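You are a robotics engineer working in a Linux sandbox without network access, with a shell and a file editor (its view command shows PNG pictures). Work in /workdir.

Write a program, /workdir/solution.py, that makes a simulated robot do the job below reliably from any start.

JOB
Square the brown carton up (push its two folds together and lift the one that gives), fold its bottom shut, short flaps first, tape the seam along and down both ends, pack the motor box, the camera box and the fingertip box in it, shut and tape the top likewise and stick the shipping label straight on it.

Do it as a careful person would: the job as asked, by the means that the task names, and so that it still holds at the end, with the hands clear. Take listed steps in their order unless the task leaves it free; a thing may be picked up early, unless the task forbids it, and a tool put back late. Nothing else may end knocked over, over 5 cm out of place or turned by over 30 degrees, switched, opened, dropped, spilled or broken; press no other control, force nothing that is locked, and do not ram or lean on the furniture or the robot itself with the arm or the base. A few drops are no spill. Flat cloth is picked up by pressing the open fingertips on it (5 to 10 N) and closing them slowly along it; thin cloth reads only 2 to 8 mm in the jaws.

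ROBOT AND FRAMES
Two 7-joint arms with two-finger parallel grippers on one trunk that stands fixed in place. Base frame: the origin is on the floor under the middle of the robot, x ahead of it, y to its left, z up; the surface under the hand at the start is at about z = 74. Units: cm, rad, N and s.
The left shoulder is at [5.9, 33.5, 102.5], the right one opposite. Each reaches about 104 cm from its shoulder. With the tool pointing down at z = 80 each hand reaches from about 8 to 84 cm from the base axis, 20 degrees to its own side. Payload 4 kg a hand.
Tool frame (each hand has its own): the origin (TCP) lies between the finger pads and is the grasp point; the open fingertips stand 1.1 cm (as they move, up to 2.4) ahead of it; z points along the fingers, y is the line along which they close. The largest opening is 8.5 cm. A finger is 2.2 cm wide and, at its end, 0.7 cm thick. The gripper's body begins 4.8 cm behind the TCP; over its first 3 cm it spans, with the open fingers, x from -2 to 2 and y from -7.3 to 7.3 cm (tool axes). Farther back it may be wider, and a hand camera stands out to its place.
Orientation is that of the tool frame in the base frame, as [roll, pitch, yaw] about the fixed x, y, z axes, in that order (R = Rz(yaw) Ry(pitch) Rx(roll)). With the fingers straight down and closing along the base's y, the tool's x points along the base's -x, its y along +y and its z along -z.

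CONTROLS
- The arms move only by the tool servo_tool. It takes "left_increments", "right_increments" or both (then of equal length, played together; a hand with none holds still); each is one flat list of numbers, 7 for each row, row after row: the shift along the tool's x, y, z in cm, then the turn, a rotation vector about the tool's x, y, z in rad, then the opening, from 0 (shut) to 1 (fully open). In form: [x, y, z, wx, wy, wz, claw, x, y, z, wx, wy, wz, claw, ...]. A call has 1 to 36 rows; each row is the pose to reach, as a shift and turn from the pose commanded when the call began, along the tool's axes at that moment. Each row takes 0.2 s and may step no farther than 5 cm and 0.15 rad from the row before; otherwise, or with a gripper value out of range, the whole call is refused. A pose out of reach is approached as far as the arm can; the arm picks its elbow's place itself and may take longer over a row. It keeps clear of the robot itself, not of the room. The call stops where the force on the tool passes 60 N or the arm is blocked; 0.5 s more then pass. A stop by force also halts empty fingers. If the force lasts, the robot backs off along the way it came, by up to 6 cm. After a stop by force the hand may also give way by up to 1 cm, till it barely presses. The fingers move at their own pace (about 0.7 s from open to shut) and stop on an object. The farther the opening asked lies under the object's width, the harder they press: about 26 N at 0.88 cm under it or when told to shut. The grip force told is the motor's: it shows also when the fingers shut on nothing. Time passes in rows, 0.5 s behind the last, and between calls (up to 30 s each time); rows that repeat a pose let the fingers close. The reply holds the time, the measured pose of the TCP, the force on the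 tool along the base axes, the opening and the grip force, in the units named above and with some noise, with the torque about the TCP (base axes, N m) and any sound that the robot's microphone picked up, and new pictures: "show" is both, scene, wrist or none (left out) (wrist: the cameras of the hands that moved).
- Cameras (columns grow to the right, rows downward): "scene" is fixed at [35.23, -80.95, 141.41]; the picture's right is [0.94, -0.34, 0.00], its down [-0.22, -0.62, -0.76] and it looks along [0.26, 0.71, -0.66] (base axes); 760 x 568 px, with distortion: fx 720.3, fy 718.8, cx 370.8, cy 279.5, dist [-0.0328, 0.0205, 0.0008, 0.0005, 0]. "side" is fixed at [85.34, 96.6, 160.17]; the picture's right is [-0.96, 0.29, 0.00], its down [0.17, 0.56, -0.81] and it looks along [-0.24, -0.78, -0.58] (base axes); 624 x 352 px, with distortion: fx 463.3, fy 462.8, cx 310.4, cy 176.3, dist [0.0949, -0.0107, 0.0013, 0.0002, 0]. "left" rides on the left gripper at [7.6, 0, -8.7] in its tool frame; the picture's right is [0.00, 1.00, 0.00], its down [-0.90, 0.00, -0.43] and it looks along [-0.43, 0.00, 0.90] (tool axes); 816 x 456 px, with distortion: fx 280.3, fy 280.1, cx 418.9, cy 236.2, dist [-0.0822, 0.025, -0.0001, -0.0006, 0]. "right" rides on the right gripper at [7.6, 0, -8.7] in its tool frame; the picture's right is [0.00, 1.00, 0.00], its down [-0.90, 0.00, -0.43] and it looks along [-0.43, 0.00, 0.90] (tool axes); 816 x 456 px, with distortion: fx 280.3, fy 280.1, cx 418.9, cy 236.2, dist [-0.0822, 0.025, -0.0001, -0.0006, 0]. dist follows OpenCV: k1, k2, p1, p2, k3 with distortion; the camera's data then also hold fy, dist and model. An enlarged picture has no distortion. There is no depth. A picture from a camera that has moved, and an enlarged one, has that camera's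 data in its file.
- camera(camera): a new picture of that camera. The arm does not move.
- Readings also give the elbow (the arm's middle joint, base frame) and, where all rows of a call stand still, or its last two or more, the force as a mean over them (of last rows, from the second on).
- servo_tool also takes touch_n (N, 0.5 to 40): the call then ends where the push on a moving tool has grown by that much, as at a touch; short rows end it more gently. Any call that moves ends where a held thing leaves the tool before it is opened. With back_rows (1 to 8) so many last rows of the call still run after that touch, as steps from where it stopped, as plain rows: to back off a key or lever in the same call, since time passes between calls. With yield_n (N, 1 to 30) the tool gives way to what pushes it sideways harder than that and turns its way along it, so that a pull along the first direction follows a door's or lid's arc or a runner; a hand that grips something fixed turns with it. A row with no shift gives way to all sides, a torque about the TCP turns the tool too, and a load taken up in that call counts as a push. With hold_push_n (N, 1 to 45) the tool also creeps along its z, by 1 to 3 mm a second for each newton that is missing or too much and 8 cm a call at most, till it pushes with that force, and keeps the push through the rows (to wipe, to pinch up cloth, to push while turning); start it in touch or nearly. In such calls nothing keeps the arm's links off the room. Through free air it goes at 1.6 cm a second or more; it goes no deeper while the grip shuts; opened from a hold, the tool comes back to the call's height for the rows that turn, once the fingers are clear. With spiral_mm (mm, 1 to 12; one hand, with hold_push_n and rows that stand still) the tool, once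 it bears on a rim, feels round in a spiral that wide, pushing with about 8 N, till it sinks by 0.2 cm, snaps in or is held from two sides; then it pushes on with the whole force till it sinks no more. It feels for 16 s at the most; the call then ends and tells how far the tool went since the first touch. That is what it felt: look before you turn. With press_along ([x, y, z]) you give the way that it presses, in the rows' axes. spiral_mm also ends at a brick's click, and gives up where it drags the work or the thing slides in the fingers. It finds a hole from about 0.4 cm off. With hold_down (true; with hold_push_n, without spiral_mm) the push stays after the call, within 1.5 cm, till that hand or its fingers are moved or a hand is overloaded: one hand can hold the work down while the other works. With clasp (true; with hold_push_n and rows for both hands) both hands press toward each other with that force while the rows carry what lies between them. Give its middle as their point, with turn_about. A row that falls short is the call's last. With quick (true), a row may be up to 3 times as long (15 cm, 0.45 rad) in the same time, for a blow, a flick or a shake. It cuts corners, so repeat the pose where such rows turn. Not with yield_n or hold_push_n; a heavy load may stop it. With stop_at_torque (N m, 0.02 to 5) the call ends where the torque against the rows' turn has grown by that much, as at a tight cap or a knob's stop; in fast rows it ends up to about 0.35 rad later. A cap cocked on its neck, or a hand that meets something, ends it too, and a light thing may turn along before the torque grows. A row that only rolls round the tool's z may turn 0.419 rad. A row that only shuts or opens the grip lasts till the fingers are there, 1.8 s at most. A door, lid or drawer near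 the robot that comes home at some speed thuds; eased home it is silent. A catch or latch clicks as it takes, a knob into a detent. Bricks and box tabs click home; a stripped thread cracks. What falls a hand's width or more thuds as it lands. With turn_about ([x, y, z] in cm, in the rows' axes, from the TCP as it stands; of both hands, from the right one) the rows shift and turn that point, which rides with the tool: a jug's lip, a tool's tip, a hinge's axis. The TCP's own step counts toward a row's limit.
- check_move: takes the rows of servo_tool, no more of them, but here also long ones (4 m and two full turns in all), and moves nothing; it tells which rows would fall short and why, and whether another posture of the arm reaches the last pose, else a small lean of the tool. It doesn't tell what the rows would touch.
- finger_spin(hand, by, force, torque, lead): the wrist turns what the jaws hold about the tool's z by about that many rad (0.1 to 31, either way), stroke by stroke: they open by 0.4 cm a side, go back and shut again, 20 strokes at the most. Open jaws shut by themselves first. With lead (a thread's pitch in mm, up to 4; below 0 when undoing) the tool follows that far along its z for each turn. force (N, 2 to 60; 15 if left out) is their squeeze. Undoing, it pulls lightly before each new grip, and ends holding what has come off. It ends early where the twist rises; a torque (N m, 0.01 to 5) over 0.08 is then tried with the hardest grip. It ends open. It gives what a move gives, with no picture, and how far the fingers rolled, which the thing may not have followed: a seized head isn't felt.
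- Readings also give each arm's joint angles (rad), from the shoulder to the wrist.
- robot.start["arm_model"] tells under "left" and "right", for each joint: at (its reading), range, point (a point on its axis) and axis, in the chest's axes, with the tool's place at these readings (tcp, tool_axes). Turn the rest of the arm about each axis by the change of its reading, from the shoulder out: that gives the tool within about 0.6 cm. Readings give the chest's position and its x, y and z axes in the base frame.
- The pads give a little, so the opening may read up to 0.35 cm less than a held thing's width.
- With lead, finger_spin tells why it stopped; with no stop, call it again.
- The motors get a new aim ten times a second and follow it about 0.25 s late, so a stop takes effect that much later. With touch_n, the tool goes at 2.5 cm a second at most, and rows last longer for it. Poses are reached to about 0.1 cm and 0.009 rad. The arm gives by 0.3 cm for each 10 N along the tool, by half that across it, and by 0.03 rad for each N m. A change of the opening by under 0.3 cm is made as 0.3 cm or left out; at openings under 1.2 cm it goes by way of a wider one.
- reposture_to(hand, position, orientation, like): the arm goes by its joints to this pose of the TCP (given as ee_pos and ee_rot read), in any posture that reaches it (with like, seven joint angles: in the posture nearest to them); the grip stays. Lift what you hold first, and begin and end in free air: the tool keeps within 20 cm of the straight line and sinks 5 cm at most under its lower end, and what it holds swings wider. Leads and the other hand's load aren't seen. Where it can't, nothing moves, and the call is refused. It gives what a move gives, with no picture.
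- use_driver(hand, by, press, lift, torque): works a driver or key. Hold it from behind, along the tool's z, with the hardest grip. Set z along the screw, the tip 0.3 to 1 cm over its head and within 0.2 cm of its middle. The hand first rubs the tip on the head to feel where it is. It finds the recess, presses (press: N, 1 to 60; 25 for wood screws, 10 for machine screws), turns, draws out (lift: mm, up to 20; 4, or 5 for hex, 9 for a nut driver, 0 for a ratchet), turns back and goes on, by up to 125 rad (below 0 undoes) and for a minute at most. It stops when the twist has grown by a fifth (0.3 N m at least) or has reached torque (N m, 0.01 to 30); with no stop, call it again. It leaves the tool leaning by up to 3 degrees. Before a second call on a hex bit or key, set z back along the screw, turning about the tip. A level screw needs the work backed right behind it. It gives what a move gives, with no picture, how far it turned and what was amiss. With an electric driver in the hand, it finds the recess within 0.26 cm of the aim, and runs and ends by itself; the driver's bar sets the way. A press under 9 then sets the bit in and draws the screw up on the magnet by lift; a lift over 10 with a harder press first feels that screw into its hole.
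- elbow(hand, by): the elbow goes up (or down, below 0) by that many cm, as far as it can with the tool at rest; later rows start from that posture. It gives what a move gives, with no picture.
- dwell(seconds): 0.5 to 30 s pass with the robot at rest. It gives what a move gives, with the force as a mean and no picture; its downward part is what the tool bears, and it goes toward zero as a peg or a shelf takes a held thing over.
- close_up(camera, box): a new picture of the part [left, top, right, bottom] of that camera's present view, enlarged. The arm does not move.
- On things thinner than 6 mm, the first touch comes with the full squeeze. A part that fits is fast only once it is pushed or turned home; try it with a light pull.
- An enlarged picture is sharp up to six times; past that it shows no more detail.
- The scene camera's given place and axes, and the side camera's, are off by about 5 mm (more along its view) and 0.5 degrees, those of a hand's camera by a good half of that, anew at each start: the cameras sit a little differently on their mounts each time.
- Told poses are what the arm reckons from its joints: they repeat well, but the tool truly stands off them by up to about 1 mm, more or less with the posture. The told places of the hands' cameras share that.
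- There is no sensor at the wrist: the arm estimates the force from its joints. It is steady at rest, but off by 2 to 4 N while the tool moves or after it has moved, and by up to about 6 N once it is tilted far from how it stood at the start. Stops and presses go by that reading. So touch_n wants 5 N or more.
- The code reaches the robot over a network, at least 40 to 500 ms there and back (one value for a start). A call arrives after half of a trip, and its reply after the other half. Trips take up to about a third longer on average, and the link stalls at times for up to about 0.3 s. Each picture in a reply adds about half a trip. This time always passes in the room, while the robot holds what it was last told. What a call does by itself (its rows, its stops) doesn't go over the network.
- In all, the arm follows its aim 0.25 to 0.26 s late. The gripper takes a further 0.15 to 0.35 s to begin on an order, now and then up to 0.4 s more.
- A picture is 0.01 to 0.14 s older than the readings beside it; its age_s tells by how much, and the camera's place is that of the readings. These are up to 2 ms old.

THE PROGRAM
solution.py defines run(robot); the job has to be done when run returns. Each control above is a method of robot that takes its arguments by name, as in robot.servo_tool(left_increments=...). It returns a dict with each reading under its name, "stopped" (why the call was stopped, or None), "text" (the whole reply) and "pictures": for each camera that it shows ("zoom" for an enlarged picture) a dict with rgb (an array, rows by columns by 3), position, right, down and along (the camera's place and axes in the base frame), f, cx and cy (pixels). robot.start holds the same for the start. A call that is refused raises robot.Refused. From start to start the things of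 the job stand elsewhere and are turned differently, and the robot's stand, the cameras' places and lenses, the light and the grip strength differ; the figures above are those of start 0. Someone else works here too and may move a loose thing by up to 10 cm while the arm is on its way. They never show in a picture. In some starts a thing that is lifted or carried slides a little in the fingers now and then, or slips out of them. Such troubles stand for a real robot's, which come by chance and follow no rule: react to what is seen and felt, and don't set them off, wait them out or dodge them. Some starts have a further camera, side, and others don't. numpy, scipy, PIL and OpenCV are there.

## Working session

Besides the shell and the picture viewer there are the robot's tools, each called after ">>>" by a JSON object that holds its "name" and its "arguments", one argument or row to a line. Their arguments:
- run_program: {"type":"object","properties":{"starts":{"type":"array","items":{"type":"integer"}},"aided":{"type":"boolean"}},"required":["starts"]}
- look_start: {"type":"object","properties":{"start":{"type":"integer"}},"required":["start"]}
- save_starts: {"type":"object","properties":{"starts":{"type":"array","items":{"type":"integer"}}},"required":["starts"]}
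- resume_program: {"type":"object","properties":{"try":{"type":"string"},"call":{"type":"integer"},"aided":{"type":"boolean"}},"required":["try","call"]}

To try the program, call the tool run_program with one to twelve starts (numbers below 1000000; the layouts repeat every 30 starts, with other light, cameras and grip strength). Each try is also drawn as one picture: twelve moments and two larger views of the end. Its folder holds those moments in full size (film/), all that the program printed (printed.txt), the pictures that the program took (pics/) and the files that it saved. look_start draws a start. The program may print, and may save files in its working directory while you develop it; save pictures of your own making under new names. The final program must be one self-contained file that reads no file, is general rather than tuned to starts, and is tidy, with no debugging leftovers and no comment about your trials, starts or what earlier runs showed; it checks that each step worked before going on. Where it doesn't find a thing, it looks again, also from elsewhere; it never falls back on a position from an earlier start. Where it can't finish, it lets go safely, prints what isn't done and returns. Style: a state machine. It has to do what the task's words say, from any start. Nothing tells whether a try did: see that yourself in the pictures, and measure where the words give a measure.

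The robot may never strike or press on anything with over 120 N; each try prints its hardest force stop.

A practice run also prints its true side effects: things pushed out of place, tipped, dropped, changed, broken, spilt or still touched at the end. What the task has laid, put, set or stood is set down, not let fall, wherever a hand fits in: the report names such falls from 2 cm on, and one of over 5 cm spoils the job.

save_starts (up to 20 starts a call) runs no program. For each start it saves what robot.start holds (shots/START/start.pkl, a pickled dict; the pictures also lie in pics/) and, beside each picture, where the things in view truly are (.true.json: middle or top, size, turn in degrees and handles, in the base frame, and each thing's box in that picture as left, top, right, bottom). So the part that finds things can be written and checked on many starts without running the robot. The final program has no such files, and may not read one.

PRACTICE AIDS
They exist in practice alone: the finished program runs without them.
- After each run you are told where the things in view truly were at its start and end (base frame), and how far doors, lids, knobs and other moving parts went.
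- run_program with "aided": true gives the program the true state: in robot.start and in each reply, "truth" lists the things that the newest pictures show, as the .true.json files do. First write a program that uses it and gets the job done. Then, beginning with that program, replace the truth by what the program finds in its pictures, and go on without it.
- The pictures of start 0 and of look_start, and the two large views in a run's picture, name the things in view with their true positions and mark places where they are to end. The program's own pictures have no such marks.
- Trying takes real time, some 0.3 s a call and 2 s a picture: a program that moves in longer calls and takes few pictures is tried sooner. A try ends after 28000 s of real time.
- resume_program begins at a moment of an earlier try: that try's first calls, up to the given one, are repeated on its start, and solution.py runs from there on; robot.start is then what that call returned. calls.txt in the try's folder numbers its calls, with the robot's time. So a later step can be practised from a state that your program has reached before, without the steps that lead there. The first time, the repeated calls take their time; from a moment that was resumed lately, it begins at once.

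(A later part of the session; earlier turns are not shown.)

```bash
cd /workdir; sed -n 1,430p parts/f_job.py
```

```text
# --------------------------------------------------------------------------------------------------- job

# Where the arms reach all round the carton with ease, and the narrower range in which they can tape it: middle and spread.
HANDY = np.array([[47.0, -19.0, 8.0], [10, 12, 16]])
HANDY_FOR_TAPE = np.array([[48.0, -18.0, 17.0], [5, 8, 7]])
SHIFTS = (0, 3, 6, 9)
FLAPS = dict.fromkeys(("left", "right", "near", "far"), 8)
STEPS = ["square the carton", "fold the bottom shut", "tape the bottom", *(f"pack the {name}" for name in BOXES),
         "shut the top", "tape the top", "stick the label on"]


def moved(first, second, period=360):
    """Whether two places differ by more than looking twice would explain."""
    return np.hypot(first.x - second.x, first.y - second.y) > 1.2 or abs(wrap(first.yaw - second.yaw, period)) > 8


def skewed(carton, skew):
    """The lying carton with its walls at another angle and its lowest wall where it is."""
    x, y, _ = carton.at(HALF_V * (cos(carton.skew) - cos(skew)))
    return carton._replace(x=x, y=y, skew=skew)


def opened_up(flat, shift):
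    x, y, _ = flat.at(-shift)
    return skewed(flat._replace(x=x, y=y), 28)


class Job:
    """The state machine. Each state looks first, acts, and returns the next state; on Trouble it is tried again."""

    def __init__(self, robot):
        self.rig = Rig(robot)
        self.mounts, self.gains = dict.fromkeys(HANDS, np.zeros(6)), dict.fromkeys(HANDS, np.ones(3))
        self.bench, self.carton, self.places, self.packed = None, None, {}, {}
        self.held, self.grip = {}, None
        self.gun_home, self.strips, self.taped = None, [], False
        self.visits, self.troubles, self.troubled, self.done = Counter(), Counter(), False, []

    def run(self, state="survey"):
        while state:
            try:
                self.visits[state] += 1
                if self.visits[state] > 16:
                    break
                state, self.troubled = getattr(self, state)(), False
            except (Trouble, self.rig.robot.Refused) as trouble:
                print(f"{state}: {trouble}")
                key = state, len(self.done)
                self.troubles[key] += 1
                self.troubled = True
                self.back_off()
                if self.troubles[key] > 3:
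                    break
        self.let_go()
        missing = [step for step in STEPS if step not in self.done]
        print("Not done: " + ", ".join(missing) + "." if missing else "The carton is packed, taped and labelled.")

    def finished(self, step):
        if step not in self.done:
            self.done.append(step)

    def emptied(self, hand):
        self.held.pop(hand, None)
        self.rig.load[hand] = NO_LOAD

    # Keeping clear

    def things(self, *but):
        return [solid for name, place in self.places.items() if name not in but and name not in self.held.values()
                for solid in blocks_of(name, place)]

    def around(self, *but):
        """The blocks of everything but the carton and the things named."""
        return self.bench.blocks + self.things(*but)

    def everything(self, *but):
        return self.around(*but) + [self.carton.bounds()]

    def back_off(self):
        """Draws the hands back and up from wherever they were interrupted."""
        for hand in HANDS:
            self.rig.resync(hand)
            pose = self.rig.aim[hand]
            if pose.p[2] < 108:
                back = shifted(pose, -pose.R[:, 2] * 2)
                for _ in range(2):
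                    if not self.rig.move({hand: [back, above(back, min(16, 109 - pose.p[2]))]}, cm=2):
                        break

    def let_go(self):
        """Puts down what is still held and takes both hands away from the work."""
        try:
            if self.held.get("right") == "gun":
                self.return_gun()
            for hand in HANDS if self.carton else ():
                self.rig.park(hand, self.everything())
        except (Trouble, self.rig.robot.Refused) as trouble:
            print(f"clearing away: {trouble}")

    # Looking

    def snap(self, hand, load_hidden=True):
        picture = self.rig.note(self.rig.robot.camera(camera=hand))["pictures"][hand]
        view = View(picture, np.vstack([self.rig.balls(each, self.rig.load[each] if load_hidden else NO_LOAD) for each in HANDS]))
        view.calibrate(self.mounts[hand], self.gains[hand])
        return view

    def look(self, options, blocks=None):
        """Pictures from the best of the options given for one hand or both."""
        blocks = blocks or self.everything()
        if len(options) == 2:
            plans = self.rig.plan_both(options, blocks)
        else:
            plans = {hand: self.rig.plan(hand, choices, blocks, load=self.rig.load[hand]) for hand, choices in options.items()}
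        self.rig.begin(plans, blocks, settle=False)
        return [self.snap(hand) for hand in options]

    def watch(self, *guesses, **steps):
        """Looks at the carton from both sides and measures its place and the angles named in `steps`."""
        for azimuth, elevation, distance in ((105, 52, 42), (135, 62, 48)):
            views = self.look({hand: sights(self.carton.centre, self.carton.yaw + SIDE[hand] * azimuth, elevation, distance)
                               for hand in HANDS if hand not in self.held})
            match = Match(views, Carton.shape, self.things())
            fits = [match.fit(guess, {"x": 3, "y": 3, "yaw": 8, **steps}, 6) for guess in guesses or [self.carton]]
            carton = max(fits, key=lambda fit: match.tally(fit)[0] if -5 < fit.skew < 135 else -np.inf)
            if match.agreement(carton) > 0.88:
                self.carton = carton
                return views
        raise Trouble("the carton is not seen as it should be")

    def confirm(self, *hands):
        """A last look from where the hands stand ready: the carton must still be where it was measured."""
        match = Match([self.snap(hand) for hand in hands or HANDS], Carton.shape, self.things())
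        carton = match.fit(self.carton, {"x": 2, "y": 2, "yaw": 6}, 3, hold=600)
        if moved(carton, self.carton):
            self.carton = carton
            raise Trouble("the carton has been moved")

    def make_sure(self, name, hand):
        """A last look from where a hand stands ready: the thing must still be where it was found."""
        known = self.places[name]
        if not self.see(name, [self.snap(hand)]) or moved(known, self.places[name], 180 if name in BOXES else 360):
            raise Trouble(f"the {name} has been moved")

    def look_for(self, name):
        """Finds a thing anew: from above its last place, then from farther off and other sides."""
        last = self.places[name]
        hand = "left" if last.y > self.carton.y else "right"
        for azimuth, elevation, distance in ((160, 74, 32), (100, 65, 44), (200, 60, 44)):
            views = self.look({hand: sights(np.array([last.x, last.y, KINDS[name].level]), SIDE[hand] * azimuth, elevation, distance)})
            if self.see(name, views):
                return self.places[name]
        raise Trouble(f"the {name} is not seen")

    def see(self, name, views):
        """Updates a thing's place from pictures; False if they do not show it."""
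        hiding = self.carton.blocks() if self.carton else []
        if name in BOXES:
            hiding += [solid for other in ("gun", "label") if other in self.places for solid in blocks_of(other, self.places[other])]
        place = find(name, views, hiding)
        if place:
            self.places[name] = place
            if name == "label":
                self.places["feeder"] = place
        return place is not None

    def look_round(self):
        """Brings the places of the loose things up to date; those not seen keep their last place."""
        for hand, names in (("left", [name for name in ("label", *BOXES) if name in self.places]), ("right", ["gun"])):
            middle = np.mean([(*self.places[name][:2], TABLE + 3) for name in names], 0)
            views = self.look({hand: sights(middle, SIDE[hand] * 120, 72, 42)})
            for name in names:
                self.see(name, views)

    def survey(self):
        """Looks over the bench from several sides, finds how the cameras sit on their mounts, and finds the things."""
        rig, again = self.rig, self.visits["survey"] - 1
        unknown = [MAST, block((80, 0, 88), np.eye(3), (42, 200, 30)), block((45, 0, 80), np.eye(3), (60, 200, 14))]
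        rig.play({hand: [opened(above(rig.aim[hand], max(0, 107 - rig.aim[hand].p[2])), 1.0)] for hand in HANDS})
        views = {hand: [self.snap(hand)] for hand in HANDS}
        for x, azimuth, elevation, roll in ((42, 180, 78, 180), (52, 170, 58, 180), (48, 90, 74, 0)):
            options = {hand: [option for option in sights(np.array([x, y + again * 5 * (-1) ** again, 76.0]), SIDE[hand] * azimuth, elevation, 47, (roll,))]
                       for hand, y in (("left", 10), ("right", -42))}
            for hand, view in zip(HANDS, self.look(options, unknown)):
                views[hand].append(view)
        self.mounts, self.gains = find_mounts(views), {hand: colour_gain(views[hand]) for hand in HANDS}
        for hand in HANDS:
            for view in views[hand]:
                view.calibrate(self.mounts[hand], self.gains[hand])
        views = views["left"] + views["right"]
        self.bench, self.places = find_bench(views), {}
        unseen = [name for name in ("gun", "label", *BOXES) if not self.see(name, views)]
        roll = find_tape_roll(views)
        if roll:
            self.places["tape roll"] = roll
        carton = find_flat_carton(views, self.things())
        unseen += ["bench"] * (self.bench is None) + ["carton"] * (carton is None)
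        if unseen:
            raise Trouble("not seen: " + ", ".join(unseen))
        self.carton = carton
        return "place_flat"

    # Squaring the carton

    def placings(self, carton, places, wanted, front=0.5):
        """The cost of standing a carton at places: too near other things, or over the bench's edge."""
        gap, nearest = carton.gaps(places, self.around())
        return crowding(gap, wanted) + 3 * np.maximum(self.bench.front + front - nearest, 0)

    def opening_costs(self, places):
        """Rough costs (places, SHIFTS) of opening the flat carton at places and sliding it right meanwhile."""
        flat, u = self.carton, np.c_[-sin(places[:, 2]), cos(places[:, 2]), np.zeros(len(places))]

        def finger_gaps(reach, heights):
            balls = [[[*on_bench(place + along * reach + [aside, 0, 0], height), 1.3] for height in heights]
                     for aside in (-3, 0, 3) for place, along in zip(places, u)]
            return gap_to_blocks(np.array(balls), self.around()).reshape(3, -1).max(0)

        cost = self.placings(flat, places, 2) + crowding(finger_gaps(22.7, (1.5, 4)), 2) + crowding(finger_gaps(-22.7, (1.5, 4)), 2)
        totals = []
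        for shift in SHIFTS:
            front = places + u * (9.1 - shift)
            totals.append(self.placings(flat._replace(skew=135), front + u * 6.5, 2.5) + self.placings(flat._replace(skew=22), front - u * 8.6, 2.5)
                          + crowding(finger_gaps(-21.5 - shift, (7.5,)), 2) + np.linalg.norm(front[:, :2] - [49, -18], axis=1) ** 2 / 100 + shift / 12)
        return (cost + np.abs(places[:, 2]) / 10)[:, None] + np.transpose(totals)

    def opening_plans(self, flat, shift):
        return self.rig.plan_both({hand: opening_options(hand, flat, shift) for hand in HANDS}, self.around(), tried=5)

    def best_opening(self, places, tries):
        """The best way to open and square the flat carton at one of some places: its cost, the carton there, and the shift."""
        def cost_at(way):
            flat = self.carton.moved_to(way)
            return cost_of(lambda: self.opening_plans(flat, way[3]), lambda: self.squaring_plans(opened_up(flat, way[3])))

        ways = np.array([(*place, shift) for place in places for shift in SHIFTS])
        cost, row = best_place(ways, self.opening_costs(places).ravel(), cost_at, tries, 7)
        return cost, self.carton.moved_to(ways[row or 0]), ways[row or 0, 3]

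    def place_flat(self):
        """Drags the flat carton to where there is room to open it, unless it lies there."""
        if self.visits["place_flat"] > 1:
            self.watch()
        here = self.best_opening(np.array([self.carton[:3]]), 3)[0]
        if here < 7 + 2 * self.visits["place_flat"]:
            return "open_up"
        places = np.array(list(product(np.arange(self.bench.front + 15, self.bench.front + 23, 1.2), np.arange(-44, -12, 1.2), (-6, 0, 6))))
        cost, goal, _ = self.best_opening(places, 6)
        if min(here, cost) == np.inf:
            raise Trouble("there is no room to open the carton")
        if here < cost + 1.5 * self.visits["place_flat"]:
            return "open_up"
        plans = self.rig.plan_both({hand: drag_options(hand, self.rig.arms[hand].shoulder, self.carton, goal) for hand in HANDS}, self.around())
        self.start(plans)
        self.play(plans, 1, 2)
        self.play(plans, 2, 3, cm=0.5, rest=1)
        self.play(plans, 3, 4, cm=1.2, rad=0.04)
        self.carton = goal
        self.play(plans, 4, 5)
        return "place_flat"

    def start(self, plans):
        """Brings the hands to the starts of their plans and makes sure of the carton."""
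        self.rig.begin(plans, self.everything())
        self.confirm(*plans)

    def play(self, plans, first, end=None, **options):
        self.rig.play({hand: plan.path[first:end] for hand, plan in plans.items()}, **options)

    def open_up(self):
        """Pushes the two folds together and lifts the right one, which gives."""
        if self.visits["open_up"] > 1:
            self.watch(self.carton._replace(skew=FLAT), self.carton._replace(skew=25), skew=8)
            if self.carton.skew > 16:
                return "square"
            self.carton = self.carton._replace(skew=max(self.carton.skew, FLAT))
        cost, _, shift = self.best_opening(np.array([self.carton[:3]]), 3)
        if cost == np.inf:
            return "place_flat"
        plans = self.opening_plans(self.carton, shift)
        self.start(plans)
        self.play(plans, 1, 2, cm=3)
        self.play(plans, 2, 7, cm=0.5, rad=0.05)
        self.play(plans, 7, 12, cm=1.2, rad=0.06, rest=5)
        self.play(plans, 12, 16, cm=1.2, rad=0.06)
        self.carton = opened_up(self.carton, shift)
        self.play(plans, 16)
        return "square"

    def squaring_plans(self, carton):
        swept = [solid for skew in np.linspace(carton.skew, 135, 4) for solid in skewed(carton, skew).blocks()[5:8]]
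        return self.rig.pair({"left": self.rig.rate("left", overbend_options("left", carton), self.around() + swept, tried=12),
                              "right": self.rig.rate("right", overbend_options("right", carton), self.around())})

    def square(self):
        """Folds the walls far past square and holds them there, since they spring back, until they rest square."""
        self.watch(*(skewed(self.carton, skew) for skew in (30, 60, 90)), skew=12)
        if self.carton.skew < 16:
            return "open_up"
        if self.carton.skew > 86:
            self.finished("square the carton")
            return "turn"
        plans = self.squaring_plans(self.carton)
        self.start(plans)
        self.play(plans, 1, 2, cm=2.5)
        self.play(plans, 2, 3, cm=0.6, rest=1)
        self.play(plans, 3, 10, cm=1.2, rest=2)
        for pose in between(*plans["right"].path[9:11], 7):
            if np.linalg.norm(self.rig.force("right")) < 13:
                self.rig.play({"right": [pose]}, rest=2)
        self.rig.wait(5)
        self.play(plans, 11, 13, cm=1.5)
        self.carton = skewed(self.carton, 90)
        self.play(plans, 13, cm=3)
        return "square"

    # Turning it over

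    def station(self, roll, *works):
        """The best place for the carton in that attitude; works make the plans for what is to be done there, the last first."""
        carton, (middle, spread) = self.carton._replace(roll=roll), HANDY_FOR_TAPE if self.taping_plans in works else HANDY
        places = np.array(list(product(np.arange(38, 60, 2.0), np.arange(-36, -6, 2.0), (0, 7, 13, 18, 24))))
        rough = self.placings(carton, places, 7, -0.5) + (((places - middle) / spread) ** 2).sum(1)

        def cost_at(place):
            goal = carton.moved_to(place)
            swept = max(self.placings(stage, [stage[:3]], 2, -9)[0] for stage in carry_stages(self.carton, goal)[1:-1])
            return swept + cost_of(*(partial(work, goal) for work in (*works, partial(self.carry_plans, self.carton))))

        cost, row = best_place(places, rough, cost_at, 8, 3 + 4.8 * len(works))
        if row is not None:
            return carton.moved_to(places[row])
        if len(works) < 2:
            raise Trouble("there is no place to work on the carton")
        return self.station(roll, *works[1:])

    def carry_plans(self, start, goal):
        return self.rig.plan_both({hand: carry_options(hand, start, goal) for hand in HANDS}, self.around(), tried=10)

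    def rolling_plans(self, carton):
        return self.carry_plans(carton, carton._replace(roll=carton.roll + (-90 if carton.sealed else 90)))

    def carry(self, goal):
        plans = self.carry_plans(self.carton, goal)
        self.start(plans)
        self.play(plans, 1, 2)
        self.play(plans, 2, 3, cm=0.7, rest=2)
        self.carton = goal
        self.play(plans, 3, 11, cm=1.5, rad=0.08)
        self.play(plans, 11, 12, cm=0.3)
        self.rig.release({hand: plan.path[12:13] for hand, plan in plans.items()}, cm=0.7)
        self.play(plans, 13)

    def turn(self):
        """Rolls the carton by quarter turns till the end to be worked on is up."""
        wanted = -90 if self.carton.sealed else 90
        if self.carton.sealed:
            views = self.watch()
            self.carton = Match(views, Carton.shape, self.things()).fit(as_tape_tells(views, self.carton), {"x": 1, "y": 1, "yaw": 3, **FLAPS})
        elif self.visits["turn"] > 1:
            self.watch(self.carton, self.carton._replace(roll=90 - self.carton.roll))
        if self.carton.roll == wanted:
            return "pack" if self.carton.sealed else "fold_short"
        roll = self.carton.roll + np.sign(wanted) * 90
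        works = {90: (self.taping_plans, self.bottom_plans, self.short_plans), 0: (self.rolling_plans,),
                 -90: (self.taping_plans, self.top_plans, self.short_plans, self.packing_plans)}
        self.make_room(self.rolling_plans)
        self.carry(self.station(roll, *works[roll]))
        return "turn"

    def make_room(self, work):
        """Moves the carton to a better place if the arms can hardly do a work on it where it stands."""
        key = work.__name__, len(self.done)
        if cost_of(partial(work, self.carton)) > 12 + 6 * self.visits[key]:
            self.visits[key] += 1
            self.carry(self.station(self.carton.roll, work))
            self.watch()

    # Folding the flaps

    def short_plans(self, carton):
        return self.rig.plan_both({hand: short_flap_options(hand, carton, 120 if carton.sealed else 163) for hand in HANDS}, self.around())

    def fold_short(self):
        """Folds both short flaps at once, so that the carton stays put; the bottom's so far that they stay in."""
        sealed = self.carton.sealed
        views = self.watch(left=15, right=15)
        if not sealed and min(self.carton.left, self.carton.right) > 45:
            self.carton = self.carton._replace(**{hand: short_flap_angle(views, self.carton, SIDE[hand]) for hand in HANDS})
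        if min(self.carton.left, self.carton.right) > (52 if sealed else 87):
            return "fold_top" if sealed else "fold_bottom"
        self.make_room(self.short_plans)
        plans = self.short_plans(self.carton)
        self.start(plans)
        self.play(plans, 1, 2)
        self.play(plans, 2, 11, cm=1.3)
        self.rig.wait(3)
        self.carton = self.carton.folded(63 if sealed else 95, 0)
        self.play(plans, 11, cm=2.5)
        return "fold_short"

    def flaps_folded(self):
        self.watch(near=15, far=15)
        return min(self.carton.near, self.carton.far) > 38

    def bottom_plans(self, carton):
        return self.rig.plan_both({hand: long_flap_options(hand, carton, 1.5, 96) for hand in HANDS}, self.around())

    def fold_bottom(self):
        """Folds both long flaps at once over the short ones."""
        if self.visits["fold_bottom"] > 1 and self.flaps_folded():
            self.finished("fold the bottom shut")
            return "fetch_gun"
        self.make_room(self.bottom_plans)
        plans = self.bottom_plans(self.carton)
        self.start(plans)
        self.play(plans, 1, 2)
        self.play(plans, 2, 8, cm=1.3)
        self.rig.wait(2)
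        self.carton = self.carton.folded(92, 50)
        self.play(plans, 8, cm=2.5)
        return "fold_bottom"

    def top_plans(self, carton):
        """Plans for the left hand at the near flap, the right one on the short flaps, and the right one at the far flap."""
        hold, nears = short_flap_hold(carton), long_flap_options("left", carton, 4, 95)
        plans = self.rig.plan_both({"left": [(cost, path[:2] + path[1:8]) for cost, path in nears],
                                    "right": [(0, hold + [opened(hold[-1], 0.62)] * 5 + [opened(hold[0], 0.62)])]}, self.around())
```

```bash
cd /workdir; sed -n 431,860p parts/f_job.py
```

```text
        far = self.rig.plan("right", long_flap_options("right", carton, 5, 95, (1, -1)), self.around(), beside=plans["left"].balls[-1])
        return {"near": plans["left"]._replace(path=nears[plans["left"].index][1]), "hold": plans["right"], "far": far}

    def fold_top(self):
        """The right hand holds the short flaps down while the left folds and pins the near flap; then it folds the far one."""
        if self.visits["fold_top"] > 1 and self.flaps_folded():
            self.finished("shut the top")
            return "fetch_gun"
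        self.make_room(self.top_plans)
        rig, carton = self.rig, self.carton
        near, hold, far = self.top_plans(carton).values()
        self.start({"left": near, "right": hold})
        rig.play({"left": near.path[1:2], "right": hold.path[1:2]})
        rig.play({"right": hold.path[2:3]}, cm=1, rest=1)
        rig.grip("right", 0.62)
        rig.play({"left": near.path[2:8]}, cm=1.3, rest=1)
        self.carton = carton.folded(90, 0)._replace(near=90)
        rig.release({"right": hold.path[-1:]}, cm=2)
        if not rig.travel("right", far, self.everything()):
            raise Trouble("the right hand finds no way behind the far flap")
        rig.play({"right": far.path[:2]})
        rig.play({"right": far.path[2:8]}, cm=1.3)
        rig.wait(2)
        self.carton = carton.folded(88, 50)
        rig.play({"left": near.path[8:], "right": far.path[8:]}, cm=2)
        return "fold_top"

    # Taping

    def fetch_gun(self):
        """Takes the tape gun by its handle."""
        rig = self.rig
        if not self.taped:
            self.make_room(self.taping_plans)
        plan = rig.plan("right", [(0, gun_taking(self.look_for("gun"), GUN_GRIP, 0.7))], self.everything("gun"))
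        rig.begin({"right": plan}, self.everything())
        rig.play({"right": plan.path[1:2]})
        self.make_sure("gun", "right")
        path = gun_taking(self.places["gun"], GUN_GRIP, 0.7)
        rig.play({"right": path[1:]}, cm=1.5, rest=1)
        if not 1.3 < rig.grip("right", 0) < 2.6:
            rig.grip("right", 0.7)
            raise Trouble("the tape gun's handle is not in the jaws")
        self.held["right"], self.grip, rig.load["right"] = "gun", GUN_GRIP, gun_load(GUN_GRIP)
        self.gun_home = self.gun_home or self.places["gun"]
        rig.move({"right": [opened(above(path[-1], 22), 0)]}, cm=3)
        return "return_gun" if self.taped else "tape"

    def measure_grip(self):
        """Measures how the gun sits in the jaws; False if it is gone."""
        rig = self.rig
        view, pose = self.snap("right", load_hidden=False), rig.pose("right")
        if rig.width("right") < 1:
            self.emptied("right")
            return False

        def shape_of(grip):
            p, R = hand_on_gun(grip)
            return placed(GUN_SHAPE, pose.p - pose.R @ R.T @ p, pose.R @ R.T)

        match = Match([view], shape_of)
        guess = max((self.grip._replace(lean=self.grip.lean + turn) for turn in range(-30, 46, 5)), key=match.agreement)
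        self.grip = match.fit(guess, {"lean": 3, "along": 0.6, "high": 0.3}, 4, hold=200)
        rig.load["right"] = gun_load(self.grip)
        return True

    def gun_sits_well(self):
        return self.measure_grip() and abs(self.grip.lean - GUN_GRIP.lean) < 9 and abs(self.grip.along - GUN_GRIP.along) < 1.5

    def bear(self, inward, wanted, give, free):
        """Moves the roller in or out till it presses as hard as wanted, and tells how far in it went."""
        rig, start, depth = self.rig, self.rig.aim["right"], 0
        for _ in range(7):
            missing = wanted + (rig.force("right") - free) @ inward
            if abs(missing) < wanted / 4:
                return depth
            depth += np.clip(missing * give, -0.35, 0.35)
            rig.play({"right": [shifted(start, inward * depth)]}, rest=2)
        if missing > wanted / 2:
            raise Trouble("the roller does not meet the carton")
        return depth

    def tape(self):
        """Lays one strip up the right end, along the seam and down the left end, while the left hand holds the carton."""
        if not self.gun_sits_well():
            return "return_gun"
        if self.troubled or self.strips:
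            self.watch(near=12, far=12)
        rig, carton = self.rig, self.carton
        gun, ahead, beside, behind = self.taping_plans(carton, self.grip).values()
        rig.begin({"left": ahead, "right": gun}, self.everything())
        self.confirm("left")
        self.hold_down(ahead)
        self.carton = carton.folded(90, 90)

        def roll(stretch, shift=0, cm=1.0):
            rig.play({"right": [shifted(pose, shift) for pose in taping(carton, TAPE_WAY[stretch], self.grip)]}, cm=cm, rad=0.06, rest=2)

        def press_on_top(stretch, wanted, give):
            longer = self.bear(-Z, wanted, give, free) / sin(TAPE_WAY[stretch][-1][2])
            self.grip = self.grip._replace(along=self.grip.along + longer)

        if not self.gun_sits_well():
            rig.release({"left": ahead.path[:1]}, cm=2)
            return "return_gun"
        roll("near", cm=3)
        free = rig.force("right")
        roll("start")
        shift = carton.u * self.bear(carton.u, 6.5, 0.13, free)
        roll("foot", shift)
        rig.sounds.clear()
        roll("up", shift)
        press_on_top("up", 11, 0.025)
        roll("first third")
        self.hold_down(beside, instead_of=ahead)
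        press_on_top("first third", 10, 0.04)
        roll("second third")
        press_on_top("second third", 9, 0.05)
        roll("last third")
        self.hold_down(behind, instead_of=beside)
        roll("over", cm=0.7)
        shift = -carton.u * self.bear(-carton.u, 7.5, 0.1, free)
        roll("down", shift)
        self.strips.append(not any("snap" in sound for sound in rig.sounds))
        roll("cut", shift)
        off, up = taping(carton, TAPE_WAY["away"], self.grip)
        rig.play({"right": [off]}, cm=1)
        rig.release({"left": behind.path[:1]}, cm=2)
        rig.park("left", self.everything())
        rig.move({"right": [up]}, cm=3)
        self.taped = self.strips[-1] or len(self.strips) > 1
        return "return_gun" if self.taped else "tape"

    def hold_down(self, plan, instead_of=None):
        rig = self.rig
        if instead_of:
            rig.release({"left": [above(instead_of.path[-1], 7)]}, cm=2)
            rig.grip("left", 0)
            if not rig.travel("left", plan, self.everything()):
                raise Trouble("the left hand finds no way to its next hold")
        rig.play({"left": plan.path[:1]}, rest=2)
        rig.play({"left": plan.path[1:2]}, cm=2.5)
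        rig.play({"left": plan.path[2:]}, cm=0.6, rest=1)

    def taping_plans(self, carton, grip=GUN_GRIP):
        """Plans for the gun, and for the left hand's three holds."""
        rig, blocks = self.rig, self.around("gun")
        ends = dict(zip(TAPE_WAY, 3 * (np.cumsum([len(way) for way in TAPE_WAY.values()]) - 1)))
        guns = rig.rate("right", [(0, taping(carton, sum(TAPE_WAY.values(), []), grip))], blocks, gun_load(grip))
        stretches = np.s_[ends["first third"]::-6], np.s_[ends["first third"]:ends["last third"] + 1:2], np.s_[ends["last third"]:-3:6]
        ways = []
        for gun in guns[:6:2]:
            plans = {"gun": gun}
            for (name, hold), stretch in zip(TAPE_HOLDS.items(), stretches):
                found = rig.rate("left", hold_options(carton, **hold), blocks, beside=np.vstack(gun.balls[stretch]), tried=10)
                if not found:
                    break
                plans[name] = found[0]
            else:
                ways.append((sum(plan.cost for plan in plans.values()), plans))
                if ways[-1][0] < 9:
                    break
        if not ways:
            raise Trouble("the arms have no way to tape the carton")
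        return min(ways, key=lambda way: way[0])[1]

    def return_gun(self):
        """Lays the tape gun back where it was taken from; one that has slipped from the jaws is picked up again."""
        rig = self.rig
        if not self.measure_grip():
            return "fetch_gun"
        plan = rig.plan("right", [(0, gun_taking(self.gun_home, self.grip, 0))], self.everything())
        rig.begin({"right": plan}, self.everything())
        if not self.measure_grip():
            return "fetch_gun"
        _, near, down = gun_taking(self.gun_home, self.grip, 0)
        rig.play({"right": [near]}, cm=3, rest=1)
        rig.move({"right": [above(down, -2)]}, cm=0.5, touch_n=9)
        rig.grip("right", 0.7)
        self.emptied("right")
        self.places["gun"], self.gun_home = self.gun_home, None
        rig.release({"right": [above(rig.aim["right"], 16)]})
        return "check_tape" if self.taped else "fetch_gun"

    def check_tape(self):
        """The flaps must stay shut, and the tape must show along the seam and down both ends."""
        views, self.taped = self.watch(near=12, far=12), False
        if min(self.carton.near, self.carton.far) < 76:
            return "fetch_gun"
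        self.carton = self.carton._replace(near=90, far=90)
        if tape_shows(views, self.carton) is None:
            ends = {hand: self.carton.at(SIDE[hand] * HALF_U, up=2) for hand in HANDS}
            views += self.look({hand: sights(ends[hand], self.carton.yaw + SIDE[hand] * 100, 40, 30) for hand in HANDS})
        if not tape_shows(views, self.carton):
            return "fetch_gun"
        self.strips = []
        if self.carton.sealed:
            self.finished("tape the top")
            return "take_label"
        self.carton = self.carton._replace(sealed=True).folded(0, 0)
        self.finished("tape the bottom")
        self.look_round()
        return "turn"

    # Packing

    def pick_options(self, name, holds):
        """Options for holds (lean, offset) on a box from either end; the index of an option is twice that of its hold."""
        place, options = self.places[name], []
        for (lean, offset), turn in product(holds, (0, 180)):
            down = holding_box(name, place._replace(yaw=place.yaw + turn), lean, offset, 1.8)
            options.append((abs(offset) / 1.5 + abs(lean) / 30, [above(down, 14), above(down, 7), down]))
        return options

    def pick_plans(self, hand, name, holds):
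        """The best plan to pick a box up for each hold that can be had."""
        plans = self.rig.rate(hand, self.pick_options(name, holds), self.everything(name), tried=2 * len(holds))
        return {holds[plan.index // 2]: plan for plan in reversed(plans)}

    def slot_plans(self, hand, name, holds, carton):
        """The best plan to set a box into its slot, and its place there, for each hold that allows it."""
        (u, choices), options, ends = SLOTS[name], [], []
        for (lean, offset), v, turn in product(holds, choices, (0, 180)):
            place = Place(*carton.at(u, v)[:2], carton.yaw + turn)
            down = holding_box(name, place, lean, offset, 0.9, CARTON_FLOOR)
            options.append((0, [above(down, 21.5), above(down, 10), above(down, 1.2), down]))
            ends.append(((lean, offset), place))
        inside = [above_floor for other, place in self.packed.items() for above_floor in blocks_of(other, place)]
        yielding = carton._replace(skew=90, **{flap: max(getattr(carton, flap) - 9, -2) for flap in FLAPS})
        walls = [solid for k, solid in enumerate(yielding.blocks()) if not 4 <= k < 8]
        plans = self.rig.rate(hand, options, self.around(name) + walls + inside, tried=len(options))
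        return {ends[plan.index][0]: (plan, ends[plan.index][1]) for plan in reversed(plans)}

    def packing_plans(self, carton):
        """Plans for the left hand, which is nearest to the boxes, at the slots that are hardest to reach."""
        plans = {}
        for name in ("motor box", "camera box"):
            ways = [plan for plan, _ in self.slot_plans("left", name, [(0, 0), (13, 0)], carton).values()]
            plans[name] = min(ways, key=lambda plan: plan.cost, default=Plan(6, None, None, None, None))
        return plans

    def pack(self):
        """Picks the next box up; one that no hand can take straight to its slot is first drawn to a better place."""
        name = next((name for name in BOXES if name not in self.packed), None)
        if name is None:
            return "fold_short"
        if self.visits["pack"] > 1:
            self.watch(**FLAPS)
        self.look_for(name)
        holds = list(product((0, 7, 13), (0, 1.2, -1.2)))
        slots = {hand: self.slot_plans(hand, name, holds, self.carton) for hand in HANDS}
        easiest = {hand: min(plan.cost for plan, _ in slots[hand].values()) for hand in HANDS if slots[hand]}
        if not easiest:
            self.carry(self.station(self.carton.roll, self.packing_plans))
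            return "pack"
        ways = [(plan.cost + slots[hand][hold][0].cost, hand, hold, plan)
                for hand in easiest for hold, plan in self.pick_plans(hand, name, holds).items() if hold in slots[hand]]
        cost, hand, hold, plan = min(ways, key=lambda way: way[0], default=(np.inf, None, None, None))
        if cost > min(easiest.values()) + 7 + 5 * self.visits[name]:
            self.visits[name] += 1
            self.pull_free(name, [hand for hand in easiest if easiest[hand] < min(easiest.values()) + 3])
            return "pack"
        self.pick(hand, name, hold, plan)
        return "stow"

    def pick(self, hand, name, hold, plan):
        rig = self.rig
        rig.begin({hand: plan}, self.everything())
        rig.play({hand: plan.path[1:2]})
        self.make_sure(name, hand)
        down = min((path[-1] for _, path in self.pick_options(name, [hold])), key=lambda pose: np.linalg.norm(pose.R - plan.path[-1].R))
        rig.play({hand: [above(down, 4)]})
        rig.play({hand: [down]}, cm=1, touch_n=14)
        if abs(rig.grip(hand, 0) - BOXES[name][1]) > 0.6:
            rig.grip(hand, down.opening)
            raise Trouble(f"the {name} is not in the jaws")
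        self.held[hand], self.grip, rig.load[hand] = name, hold, box_load(name, *hold)
        rig.move({hand: [opened(above(down, 14), 0)]}, cm=3)

    def still_holds(self, hand):
        """Whether the box is still in the jaws; if not, it is looked for on the bench again."""
        if self.rig.width(hand) < BOXES[self.held[hand]][1] - 1:
            self.emptied(hand)
        return hand in self.held

    def set_down(self, hand, plan):
        """Lowers the held box along a plan till it touches, lets go and leaves the same way."""
        rig, path = self.rig, plan.path
        rig.move({hand: [opened(pose, 0) for pose in path[:-1]]}, cm=2.5)
        if not self.still_holds(hand):
            raise Trouble("a box has slipped from the jaws")
        rig.move({hand: [opened(above(path[-1], -0.4), 0)]}, cm=0.4, touch_n=7)
        if rig.pose(hand).p[2] > path[-1].p[2] + 2:
            raise Trouble("a box has met something on its way down")
        rig.grip(hand, path[-1].opening)
        self.emptied(hand)
        rig.release({hand: path[-2::-1]}, cm=3)

    def stow(self):
        """Sets the held box into its slot and looks that it lies there."""
        hand, name = next(iter(self.held.items()), (None, None))
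        if not name or not self.still_holds(hand):
            return "pack"
        if self.troubled:
            self.watch(**FLAPS)
        plan, place = self.slot_plans(hand, name, [self.grip], self.carton).get(self.grip, (None, None))
        if plan is None:
            raise Trouble(f"the {name} cannot be brought to its slot")
        self.rig.begin({hand: plan}, self.everything(), settle=False)
        self.confirm(OTHER[hand], hand)
        self.set_down(hand, plan)
        self.places[name] = place
        if self.lies_inside(name, [self.snap(hand)]) or self.lies_inside(name, self.look({hand: sights(self.carton.centre, 180, 78, 42)})):
            self.finished(f"pack the {name}")
        return "pack"

    def lies_inside(self, name, views):
        place = spot(name, views, raised=CARTON_FLOOR)
        if place and np.all(np.abs((frame_of(place, 0)[0] - self.carton.centre) @ yawed(self.carton.yaw))[:2] < [HALF_V - 1, HALF_U - 1]):
            self.packed[name] = place
            del self.places[name]
        return name in self.packed

    def pull_free(self, name, takers):
        """Draws a box along, by a fingertip on its top, to a spot where one of the hands named can take it."""
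        rig, place, (length, width, height) = self.rig, self.places[name], BOXES[name]
        blocks, (origin, R) = self.everything(name), frame_of(place, TABLE + height)
        shifts = np.array([yawed(way) @ X * reach for way in range(0, 360, 20) for reach in (4, 7, 11, 16)])
        rim = origin - Z + np.array(list(product(np.linspace(-0.5, 0.5, 5) * length, (-width / 2, 0, width / 2), (0,)))) @ R.T
        swept = rim + shifts[:, None, None] * np.linspace(0, 1, 9)[:, None, None]
        gaps = gap_to_blocks(np.pad(swept, [(0, 0)] * 3 + [(0, 1)]), blocks)
        costs = np.where((gaps.min(1) > np.minimum(gaps[:, 0] - 0.1, 0.7)) & (swept[:, -1, :, 0].min(1) > self.bench.front + 2), 0, np.inf)
        grips = [holding_box(name, place._replace(yaw=place.yaw + turn), 0, 0, 1.8) for turn in (0, 180)]
        costs += crowding(np.max([gap_to_blocks(hand_balls(grip.p + shifts, grip.R, grip.opening), blocks) for grip in grips], 0), 3.5)
        spans = np.min([np.linalg.norm(origin + shifts + Z * WRIST - rig.arms[hand].shoulder, axis=1) for hand in takers], 0)
        costs += np.maximum(spans - 60, 0) / 3 + np.maximum(36 - spans, 0) / 3 + np.linalg.norm(shifts, axis=1) / 15
        options = [(costs[k] + cost, path) for k in np.argsort(costs)[:3] for cost, path in pull_options(origin, shifts[k]) if costs[k] < np.inf]
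        ways = [(plan, hand) for hand in HANDS if options for plan in rig.rate(hand, options, blocks)[:1]]
        if not ways:
            raise Trouble(f"no hand can get at the {name}")
        plan, hand = min(ways, key=lambda way: way[0].cost)
        rig.begin({hand: plan}, self.everything())
        self.make_sure(name, hand)
        self.play({hand: plan}, 1, 2)
        self.play({hand: plan}, 2, 3, cm=0.4, rest=1)
        self.play({hand: plan}, 3, 4, cm=0.8)
        self.places[name] = Place(*(origin + plan.path[3].p - plan.path[2].p)[:2], place.yaw)
        self.play({hand: plan}, 4)

    # Labelling

    def label_place(self):
        """The middle of the label's place, on the far flap, and the way that the label points from the left hand."""
        return self.carton.at(v=3.6, up=SHUT_TOP + 0.05), -self.carton.u

    def take_label(self):
        """Pinches the label's overhanging end and peels it off the feeder."""
        rig, known = self.rig, self.look_for("label")
        holds = list(product((0, 15, -15, 30, -30), (1, -1)))
        takes = rig.rate("left", [(abs(turn) / 20, label_taking(known, turn, camera)) for turn, camera in holds], self.everything("label", "feeder"))
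        lays = rig.rate("left", [(0, label_laying(*self.label_place(), *hold)) for hold in holds], self.around())
        costs = {plan.index: plan.cost for plan in reversed(lays)}
        plan = min((plan for plan in takes if plan.index in costs), key=lambda plan: plan.cost + costs[plan.index], default=None)
        if plan is None:
            raise Trouble("the left hand has no way to the label")
        rig.begin({"left": plan}, self.everything())
        self.make_sure("label", "left")
        path = label_taking(known, *holds[plan.index])
        rig.play({"left": path[1:2]}, cm=3)
        rig.play({"left": path[2:3]}, cm=1)
        rig.grip("left", 0)
        rig.play({"left": path[3:4]}, cm=0.4, rad=0.04)
        rig.play({"left": path[4:5]}, cm=0.5)
        rig.play({"left": path[5:]}, cm=1.2, rest=2)
        if rig.width("left") < 0.02:
            raise Trouble("the label is not in the jaws")
        del self.places["label"]
        self.held["left"], self.grip = "label", holds[plan.index]
        tips = path[-1].p + path[-1].R[:, 2] * finger_reach(0)
        rig.load["left"] = np.array([[*((tips + yawed(known.yaw) @ [5, aside, -4] - path[-1].p) @ path[-1].R), 4] for aside in (-2.5, 2.5)])
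        return "lay_label"

    def lay_label(self):
        """Lays the label down from its far end, which the right hand presses while the left one lets go."""
        if self.troubled:
            self.watch()
        rig, (middle, way) = self.rig, self.label_place()
        lay = rig.plan("left", [(0, label_laying(middle, way, *self.grip))], self.around())
        press = rig.plan("right", press_options([middle + way * 3.7], way), self.around(), beside=np.vstack(lay.balls[::3]))
        rig.begin({"left": lay, "right": press}, self.everything())
        self.confirm("right")
        rig.play({"left": lay.path[1:2]}, cm=2, rest=2)
        rig.play({"left": lay.path[2:5]}, cm=0.6, rest=1)
        rig.play({"right": press.path[1:2]})
        rig.play({"right": press.path[2:3]}, cm=0.4, rest=2)
        rig.grip("left", 0.25)
        self.emptied("left")
        rig.release({"left": lay.path[5:6]}, cm=0.5)
        rig.play({"left": lay.path[6:]})
        rig.release({"right": press.path[3:]}, cm=2)
        return "press_label"

    def press_label(self):
        """Presses the label down all along, and looks that it lies straight on the shut carton."""
        rig, (middle, way) = self.rig, self.label_place()
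        plan = rig.plan("right", press_options([middle + way * along for along in (3.7, 0, -3.7)], way), self.around())
        rig.begin({"right": plan}, self.everything())
        rig.play({"right": plan.path[1:2]})
        rig.play({"right": plan.path[2:-1]}, cm=0.6)
        rig.play({"right": plan.path[-1:]})
        views = self.look({hand: sights(middle, SIDE[hand] * 120, 65, 34) for hand in HANDS})
        label = label_on(views, self.carton)
        if label is None or abs(wrap(label.yaw - self.carton.yaw - 90, 180)) > 8:
            print("The label does not lie straight on the carton.")
        else:
            self.finished("stick the label on")
        return None


def run(robot):
    Job(robot).run()
```

```bash
cd /workdir; cat mk.sh; cat dev/harness.py; cat dev/state.py; cat tmp/g1.py; cat tmp/ed.py; cat dev/lg.sh; cat dev/mk2.sh
```

```text
#!/bin/bash
# ./mk.sh [statefile|-] [stop_at]   builds solution.py with the dev harness
cd /workdir; cat parts/[a-z]_*.py dev/harness.py > solution.py
if [ -n "$1" ] && [ "$1" != - ]; then python3 -c "import sys;print('RESUME =',repr(open(sys.argv[1]).read()))" $1 >> solution.py; fi
if [ -n "$2" ]; then echo "STOP_AT = '$2'" >> solution.py; fi
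python3 -m py_compile solution.py && echo built


# ---- dev harness
import sys, traceback, time
RESUME = None
_LOG = []
def print(*a):
    _LOG.append(' '.join(str(x) for x in a))
    with open('log.txt', 'a') as f: f.write(_LOG[-1] + '\n')
def _r(x, n=1): return np.round(np.array(x, float), n).tolist()
class Spy:
    def __init__(s, robot, n=0):
        s.r, s.start, s.Refused, s.n, s.truth, s.pics, s.clock = robot, dict(robot.start), robot.Refused, n, {}, 0, 0
    def __getattr__(s, name):
        def call(**k):
            who = [f.name + ':%d' % (f.lineno - getattr(Job, f.name).__code__.co_firstlineno) for f in traceback.extract_stack() if f.name in _STATES]
            try: r = getattr(s.r, name)(**k)
            except s.Refused as e:
                print('   REFUSED', name, str(e)[:60], k.get('hand'), _r(k.get('like', []), 2)); raise
            s.n += 1; s.clock = r.get('clock', s.clock)
            for t in r.get('truth') or []: s.truth[t['name']] = t
            if 'left_joint angles' in r and name != 'camera':
                with open('q.txt', 'a') as f: f.write(repr((s.n, name, _r(r['left_joint angles'], 3), _r(r['right_joint angles'], 3))) + '\n')
            if name == 'camera':
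                s.pics += 1; print('  #%d pic%d %s' % (s.n, s.pics, k['camera']))
            else:
                hs = [h for h in HANDS if h + '_increments' in k or k.get('hand') == h]
                heard = [l for l in r['text'].split('\n') if l.startswith('heard')]
                print('  #%d %.0fs %s %s' % (s.n, r['clock'], who[-1] if who else '', 'S' if name == 'servo_tool' else name[:4]),
                      *['%s%s F%s w%.2f' % (h[0], _r(r[h + '_ee_pos']), _r(r[h + '_force'], 0), r[h + '_gripper_width']) for h in hs],
                      *heard, ('STOP ' + r['stopped'][:150]) if r['stopped'] else '')
            return r
        return call
_STATES = {'survey', 'place_flat', 'open_up', 'square', 'turn', 'fold_short', 'fold_bottom', 'fold_top', 'fetch_gun', 'tape', 'return_gun', 'check_tape',
           'pack', 'stow', 'take_label', 'lay_label', 'press_label', 'carry', 'pick', 'set_down', 'pull_free', 'back_off', 'let_go', 'watch', 'look_for', 'look_round'}
_STATES = {n for n in _STATES if hasattr(Job, n)}
_MAIN = _STATES - {'carry', 'pick', 'set_down', 'pull_free', 'back_off', 'let_go', 'watch', 'look_for', 'look_round'}
def _short(t): return '%s(%s)' % (type(t).__name__, ' '.join('%.1f' % v for v in t)) if t is not None else None
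def _truth_carton(spy):
    T = spy.truth; out = []
    for n, t in T.items():
        if n.startswith('brown carton ') and 'now' in t: out.append(''.join(w[0] for w in n.split()[2:]) + ':%.0f' % t['now'])
    c = [np.array(T[n]['centre']) for n in ('brown carton', 'brown carton back wall') if n in T]
    return (_r(np.mean(c, 0)) if len(c) == 2 else '?'), _r(T['brown carton']['yaw'] + 90) if 'brown carton' in T else '', ' '.join(sorted(out))
def _hook(job, spy):
    np.set_printoptions(precision=6, threshold=10 ** 6, linewidth=10 ** 6)
    def wrap_state(name):
        f = getattr(job, name)
        def g(*a, **k):
            if sys._getframe(1).f_code.co_name == 'run':
                st = {k_: v for k_, v in job.__dict__.items() if k_ != 'rig' and not callable(v)}
                st['visits'] = Counter(st['visits']); st['visits'][name] -= 1
                rig = dict(aim=job.rig.aim, load=job.rig.load, reading={k_: v for k_, v in job.rig.reading.items() if k_ not in ('pictures', 'truth', 'text', 'arm_model')})
                open('state_%03d_%s.txt' % (spy.n, name), 'w').write(repr(dict(job=st, rig=rig, n=spy.n, state=name, start={k_: spy.start[k_] for k_ in ('arm_model', 'chest position', 'chest axes')})))
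                print('== %s  call %d  t %.0f  cpu %.0f' % (name, spy.n, spy.clock, time.process_time()))
            return f(*a, **k)
        setattr(job, name, g)
    for name in _MAIN: wrap_state(name)
    def after(name, say):
        f = getattr(job, name, None)
        def g(*a, **k):
            spy.truth = {} if name == 'watch' else spy.truth
            try: r = f(*a, **k)
            except Trouble:
                print('  >', name, 'TROUBLE', say(None, *a)); raise
            print('  >', name, say(r, *a)); return r
        if f: setattr(job, name, g)
    names = {'gun': 'red tape gun', 'label': 'shipping label'}
    def seen(r, n, *a):
        t = spy.truth.get(names.get(n, n))
        return '%s %s %s true %s' % (n, r, _short(job.places.get(n) or job.packed.get(n)), t and (_r(t['centre']), t['yaw']))
    after('watch', lambda r, *a: '%s true %s' % (_short(job.carton), _truth_carton(spy)))
    after('see', seen); after('lies_inside', seen)
    after('station', lambda r, *a: _short(r)); after('measure_grip', lambda r, *a: '%s %s' % (r, _short(job.grip)))
    after('confirm', lambda r, *a: '')
    fit, agree = Match.fit, Match.agreement
    def agreement(m, state):
        a = agree(m, state); print('  > agreement %.2f %s' % (a, _short(state))); return a
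    Match.agreement = agreement
    travel = job.rig.travel
    def tr(hand, plan, blocks):
        if len(plan.path) > 1: print('  > plan %s #%d cost %.1f' % (hand, plan.index, plan.cost))
        return travel(hand, plan, blocks)
    job.rig.travel = tr
    for fn in _WATCHED:
        def wrapf(f, fn=fn):
            def g(*a, **k):
                r = f(*a, **k); print('  >', fn, _r(r, 2) if isinstance(r, np.ndarray) else r.front if isinstance(r, Bench) else _short(r) if isinstance(r, tuple) else r); return r
            return g
        if fn in globals(): globals()[fn] = wrapf(globals()[fn])
    snap = job.snap
    def sn(*a, **k):
        v = snap(*a, **k); np.save('balls_%03d.npy' % spy.pics, v.robot_balls); return v
    job.snap = sn
_WATCHED = ('tape_contrasts', 'label_on', 'find_bench', 'find_flat_carton', 'tape_shows')
def run(robot):
    spy = Spy(robot); state = 'survey'
    if RESUME:
        S = eval(RESUME, {**globals(), 'array': lambda x, shape=None, dtype=float: np.array(x, dtype).reshape(shape or np.shape(x)), 'float64': np.float64, 'nan': np.nan}); spy.n = S['n']; state = S['state']
        spy.start = {**S['rig']['reading'], **S['start']}
    job = Job(spy)
    if RESUME:
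        job.__dict__.update(S['job']); job.rig.aim, job.rig.load = S['rig']['aim'], S['rig']['load']; job.troubles = Counter()
    _hook(job, spy)
    if STOP_AT:
        def stop(): raise SystemExit
        setattr(job, STOP_AT, stop)
    try: job.run(state)
    except SystemExit: print('stopped for dev')
    except Exception: print(traceback.format_exc())
    sys.stdout.write('\n'.join([l[:110] for l in _LOG if not l.startswith((' ', '=='))][-5:])[-420:] + '\n')
STOP_AT = None
# offline access to a run: J=job_at(run,call), V=views(run,[pic numbers],job)
import sys; _argv=sys.argv; __name__='m'
exec(open('/workdir/dev/mock.py').read())
def rundir(run): return run if run.startswith('/') else '/workdir/runs/'+run
def load_state(run,call=None):
    fs=sorted(glob.glob(rundir(run)+'/state_*.txt')); f=fs[-1] if call is None else [f for f in fs if int(f.split('_')[-0+[i for i,p in enumerate(f.split('_')) if p.endswith('/state')][0]+1])<=call][-1]
    return eval(re.sub(r'short=([^,]*),',r'left=\1, right=\1,',open(f).read()),{**globals(),'array':lambda x,shape=None,dtype=float:np.array(x,dtype).reshape(shape or np.shape(x)),'float64':np.float64,'nan':np.nan})
def job_at(run,call=None):
    S=load_state(run,call); m=Mock({**S['rig']['reading'],**S['start']}); job=MockJob(m,0,0)
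    job.__dict__.update(S['job']); job.rig.aim,job.rig.load=S['rig']['aim'],S['rig']['load']; job.troubles=Counter(); job.state=S['state']; return job
def picfiles(run): return sorted([f for f in glob.glob(rundir(run)+'/pics/*.png') if re.search('left|right',f)],key=lambda f:int(os.path.basename(f).split('_')[0]))[-len(glob.glob(rundir(run)+'/balls_*.npy')):]
def views(run,nums,job):
    F=picfiles(run); out=[]
    for n in nums:
        f=F[n-1]; hand='left' if 'left' in os.path.basename(f) else 'right'
        v=View(pic(f),np.load(rundir(run)+'/balls_%03d.npy'%n)); v.calibrate(job.mounts[hand],job.gains[hand]); out.append(v)
    return out
def overlay(v,shape,scale=1):
    im=cv2.resize(v.rgb[:,:,::-1].copy(),None,fx=scale,fy=scale)
    for _,solids in shape:
        for o in v.outlines(np.asarray(solids)): cv2.polylines(im,[cv2.convexHull(np.clip(o*scale,-3000,3000).astype(np.int32))],True,(0,255,0),1)
    return im
exec(open('/workdir/dev/state.py').read())
job=job_at('045_start24'); V=views('045_start24',[106,107,108],job)
R=yawed(73)@rot(X,180); o=np.array([42.2,-70.9,76.7])
ims=[]
for v in V:
    gx,gy=np.meshgrid(np.arange(-17,19,.04),np.arange(8,-9,-.04))
    P=o+np.c_[gx.ravel(),gy.ravel(),np.full(gx.size,-2.85)]@R.T
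    px=v.project(P).astype(np.float32).reshape(*gx.shape,2)
    im=cv2.remap(v.rgb[:,:,::-1].copy(),px,None,cv2.INTER_CUBIC)
    for x in range(-16,19,2): cv2.line(im,(int((x+17)/.04),0),(int((x+17)/.04),12),(0,0,0),1); cv2.putText(im,str(x),(int((x+17)/.04)-6,26),0,.4,(0,0,0))
    for y in range(-8,9,2): cv2.line(im,(0,int((8-y)/.04)),(900,int((8-y)/.04)),(0,200,0) if y==0 else (120,120,120),1); cv2.putText(im,str(y),(2,int((8-y)/.04)-2),0,.4,(0,0,0))
    ims.append(im)
cv2.imwrite('tmp/v.png',np.vstack(ims))
import glob
def sub(old,new,count=1):
    hits=[f for f in glob.glob('/workdir/parts/[a-z]_*.py') if old in open(f).read()]
    assert len(hits)==1,(len(hits),old[:80]); s=open(hits[0]).read(); assert s.count(old)==count,(s.count(old),old[:80])
    open(hits[0],'w').write(s.replace(old,new))
def redef(name,new):
    """replace a def (top-level or method) by new text"""
    import re
    for f in glob.glob('/workdir/parts/[a-z]_*.py'):
        L=open(f).read().split('\n'); idx=[i for i,l in enumerate(L) if re.match(r'( {4})?def %s\('%name,l) and (l.startswith(' ')==new.startswith(' ') or not new)]
        if not idx: continue
        assert len(idx)==1,(name,idx); i=idx[0]; ind=len(L[i])-len(L[i].lstrip()); j=i+1
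        while j<len(L) and (not L[j].strip() or len(L[j])-len(L[j].lstrip())>ind): j+=1
        if new:
            while not L[j-1].strip(): j-=1
        L[i:j]=new.rstrip('\n').split('\n') if new else []; open(f,'w').write('\n'.join(L)); return
    raise KeyError(name)
#!/bin/bash
# dev/lg.sh run from_call to_call [all] : compact log
awk -v a=$2 -v b=$3 '{ if (match($0,/#[0-9]+ /) && $1 ~ /^#/) n=substr($1,2)+0; if ($1=="==") n=$4+0; if (n>=a && n<=b) print }' /workdir/runs/$1/log.txt | if [ -z "$4" ]; then grep -v " repo .*w[0-9.]* $\| pic[0-9]\|> agreement\|> confirm $"; else cat; fi | sed 's/\.0\b//g; s/, /,/g; s/ -0\b/ 0/g; s/stopped in row/row/' | cut -c1-${W:-200}
#!/bin/bash
# dev/mk2.sh seeds... : runs the mock on two cores; env STOP WHY WLIM LIM
cd /workdir; export OMP_NUM_THREADS=1; A=(); B=(); i=0
for s in "$@"; do if (( i++ % 2 )); then B+=($s); else A+=($s); fi; done
python3 dev/mock.py "${A[@]}" > tmp/mA.txt 2>&1 & python3 dev/mock.py "${B[@]}" > tmp/mB.txt 2>&1; wait
cat tmp/mA.txt tmp/mB.txt | sed 's/Not done: [a-z ,]*\.//; s/The carton is packed.*/OK/' | tr '\n' '~' | sed 's/~ *~/~/g; s/~   \([^wp]\)/ \1/g; s/~   p\([^a]\)/ p\1/g; s/~   pac/ pac/g' | tr '~' '\n'
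```

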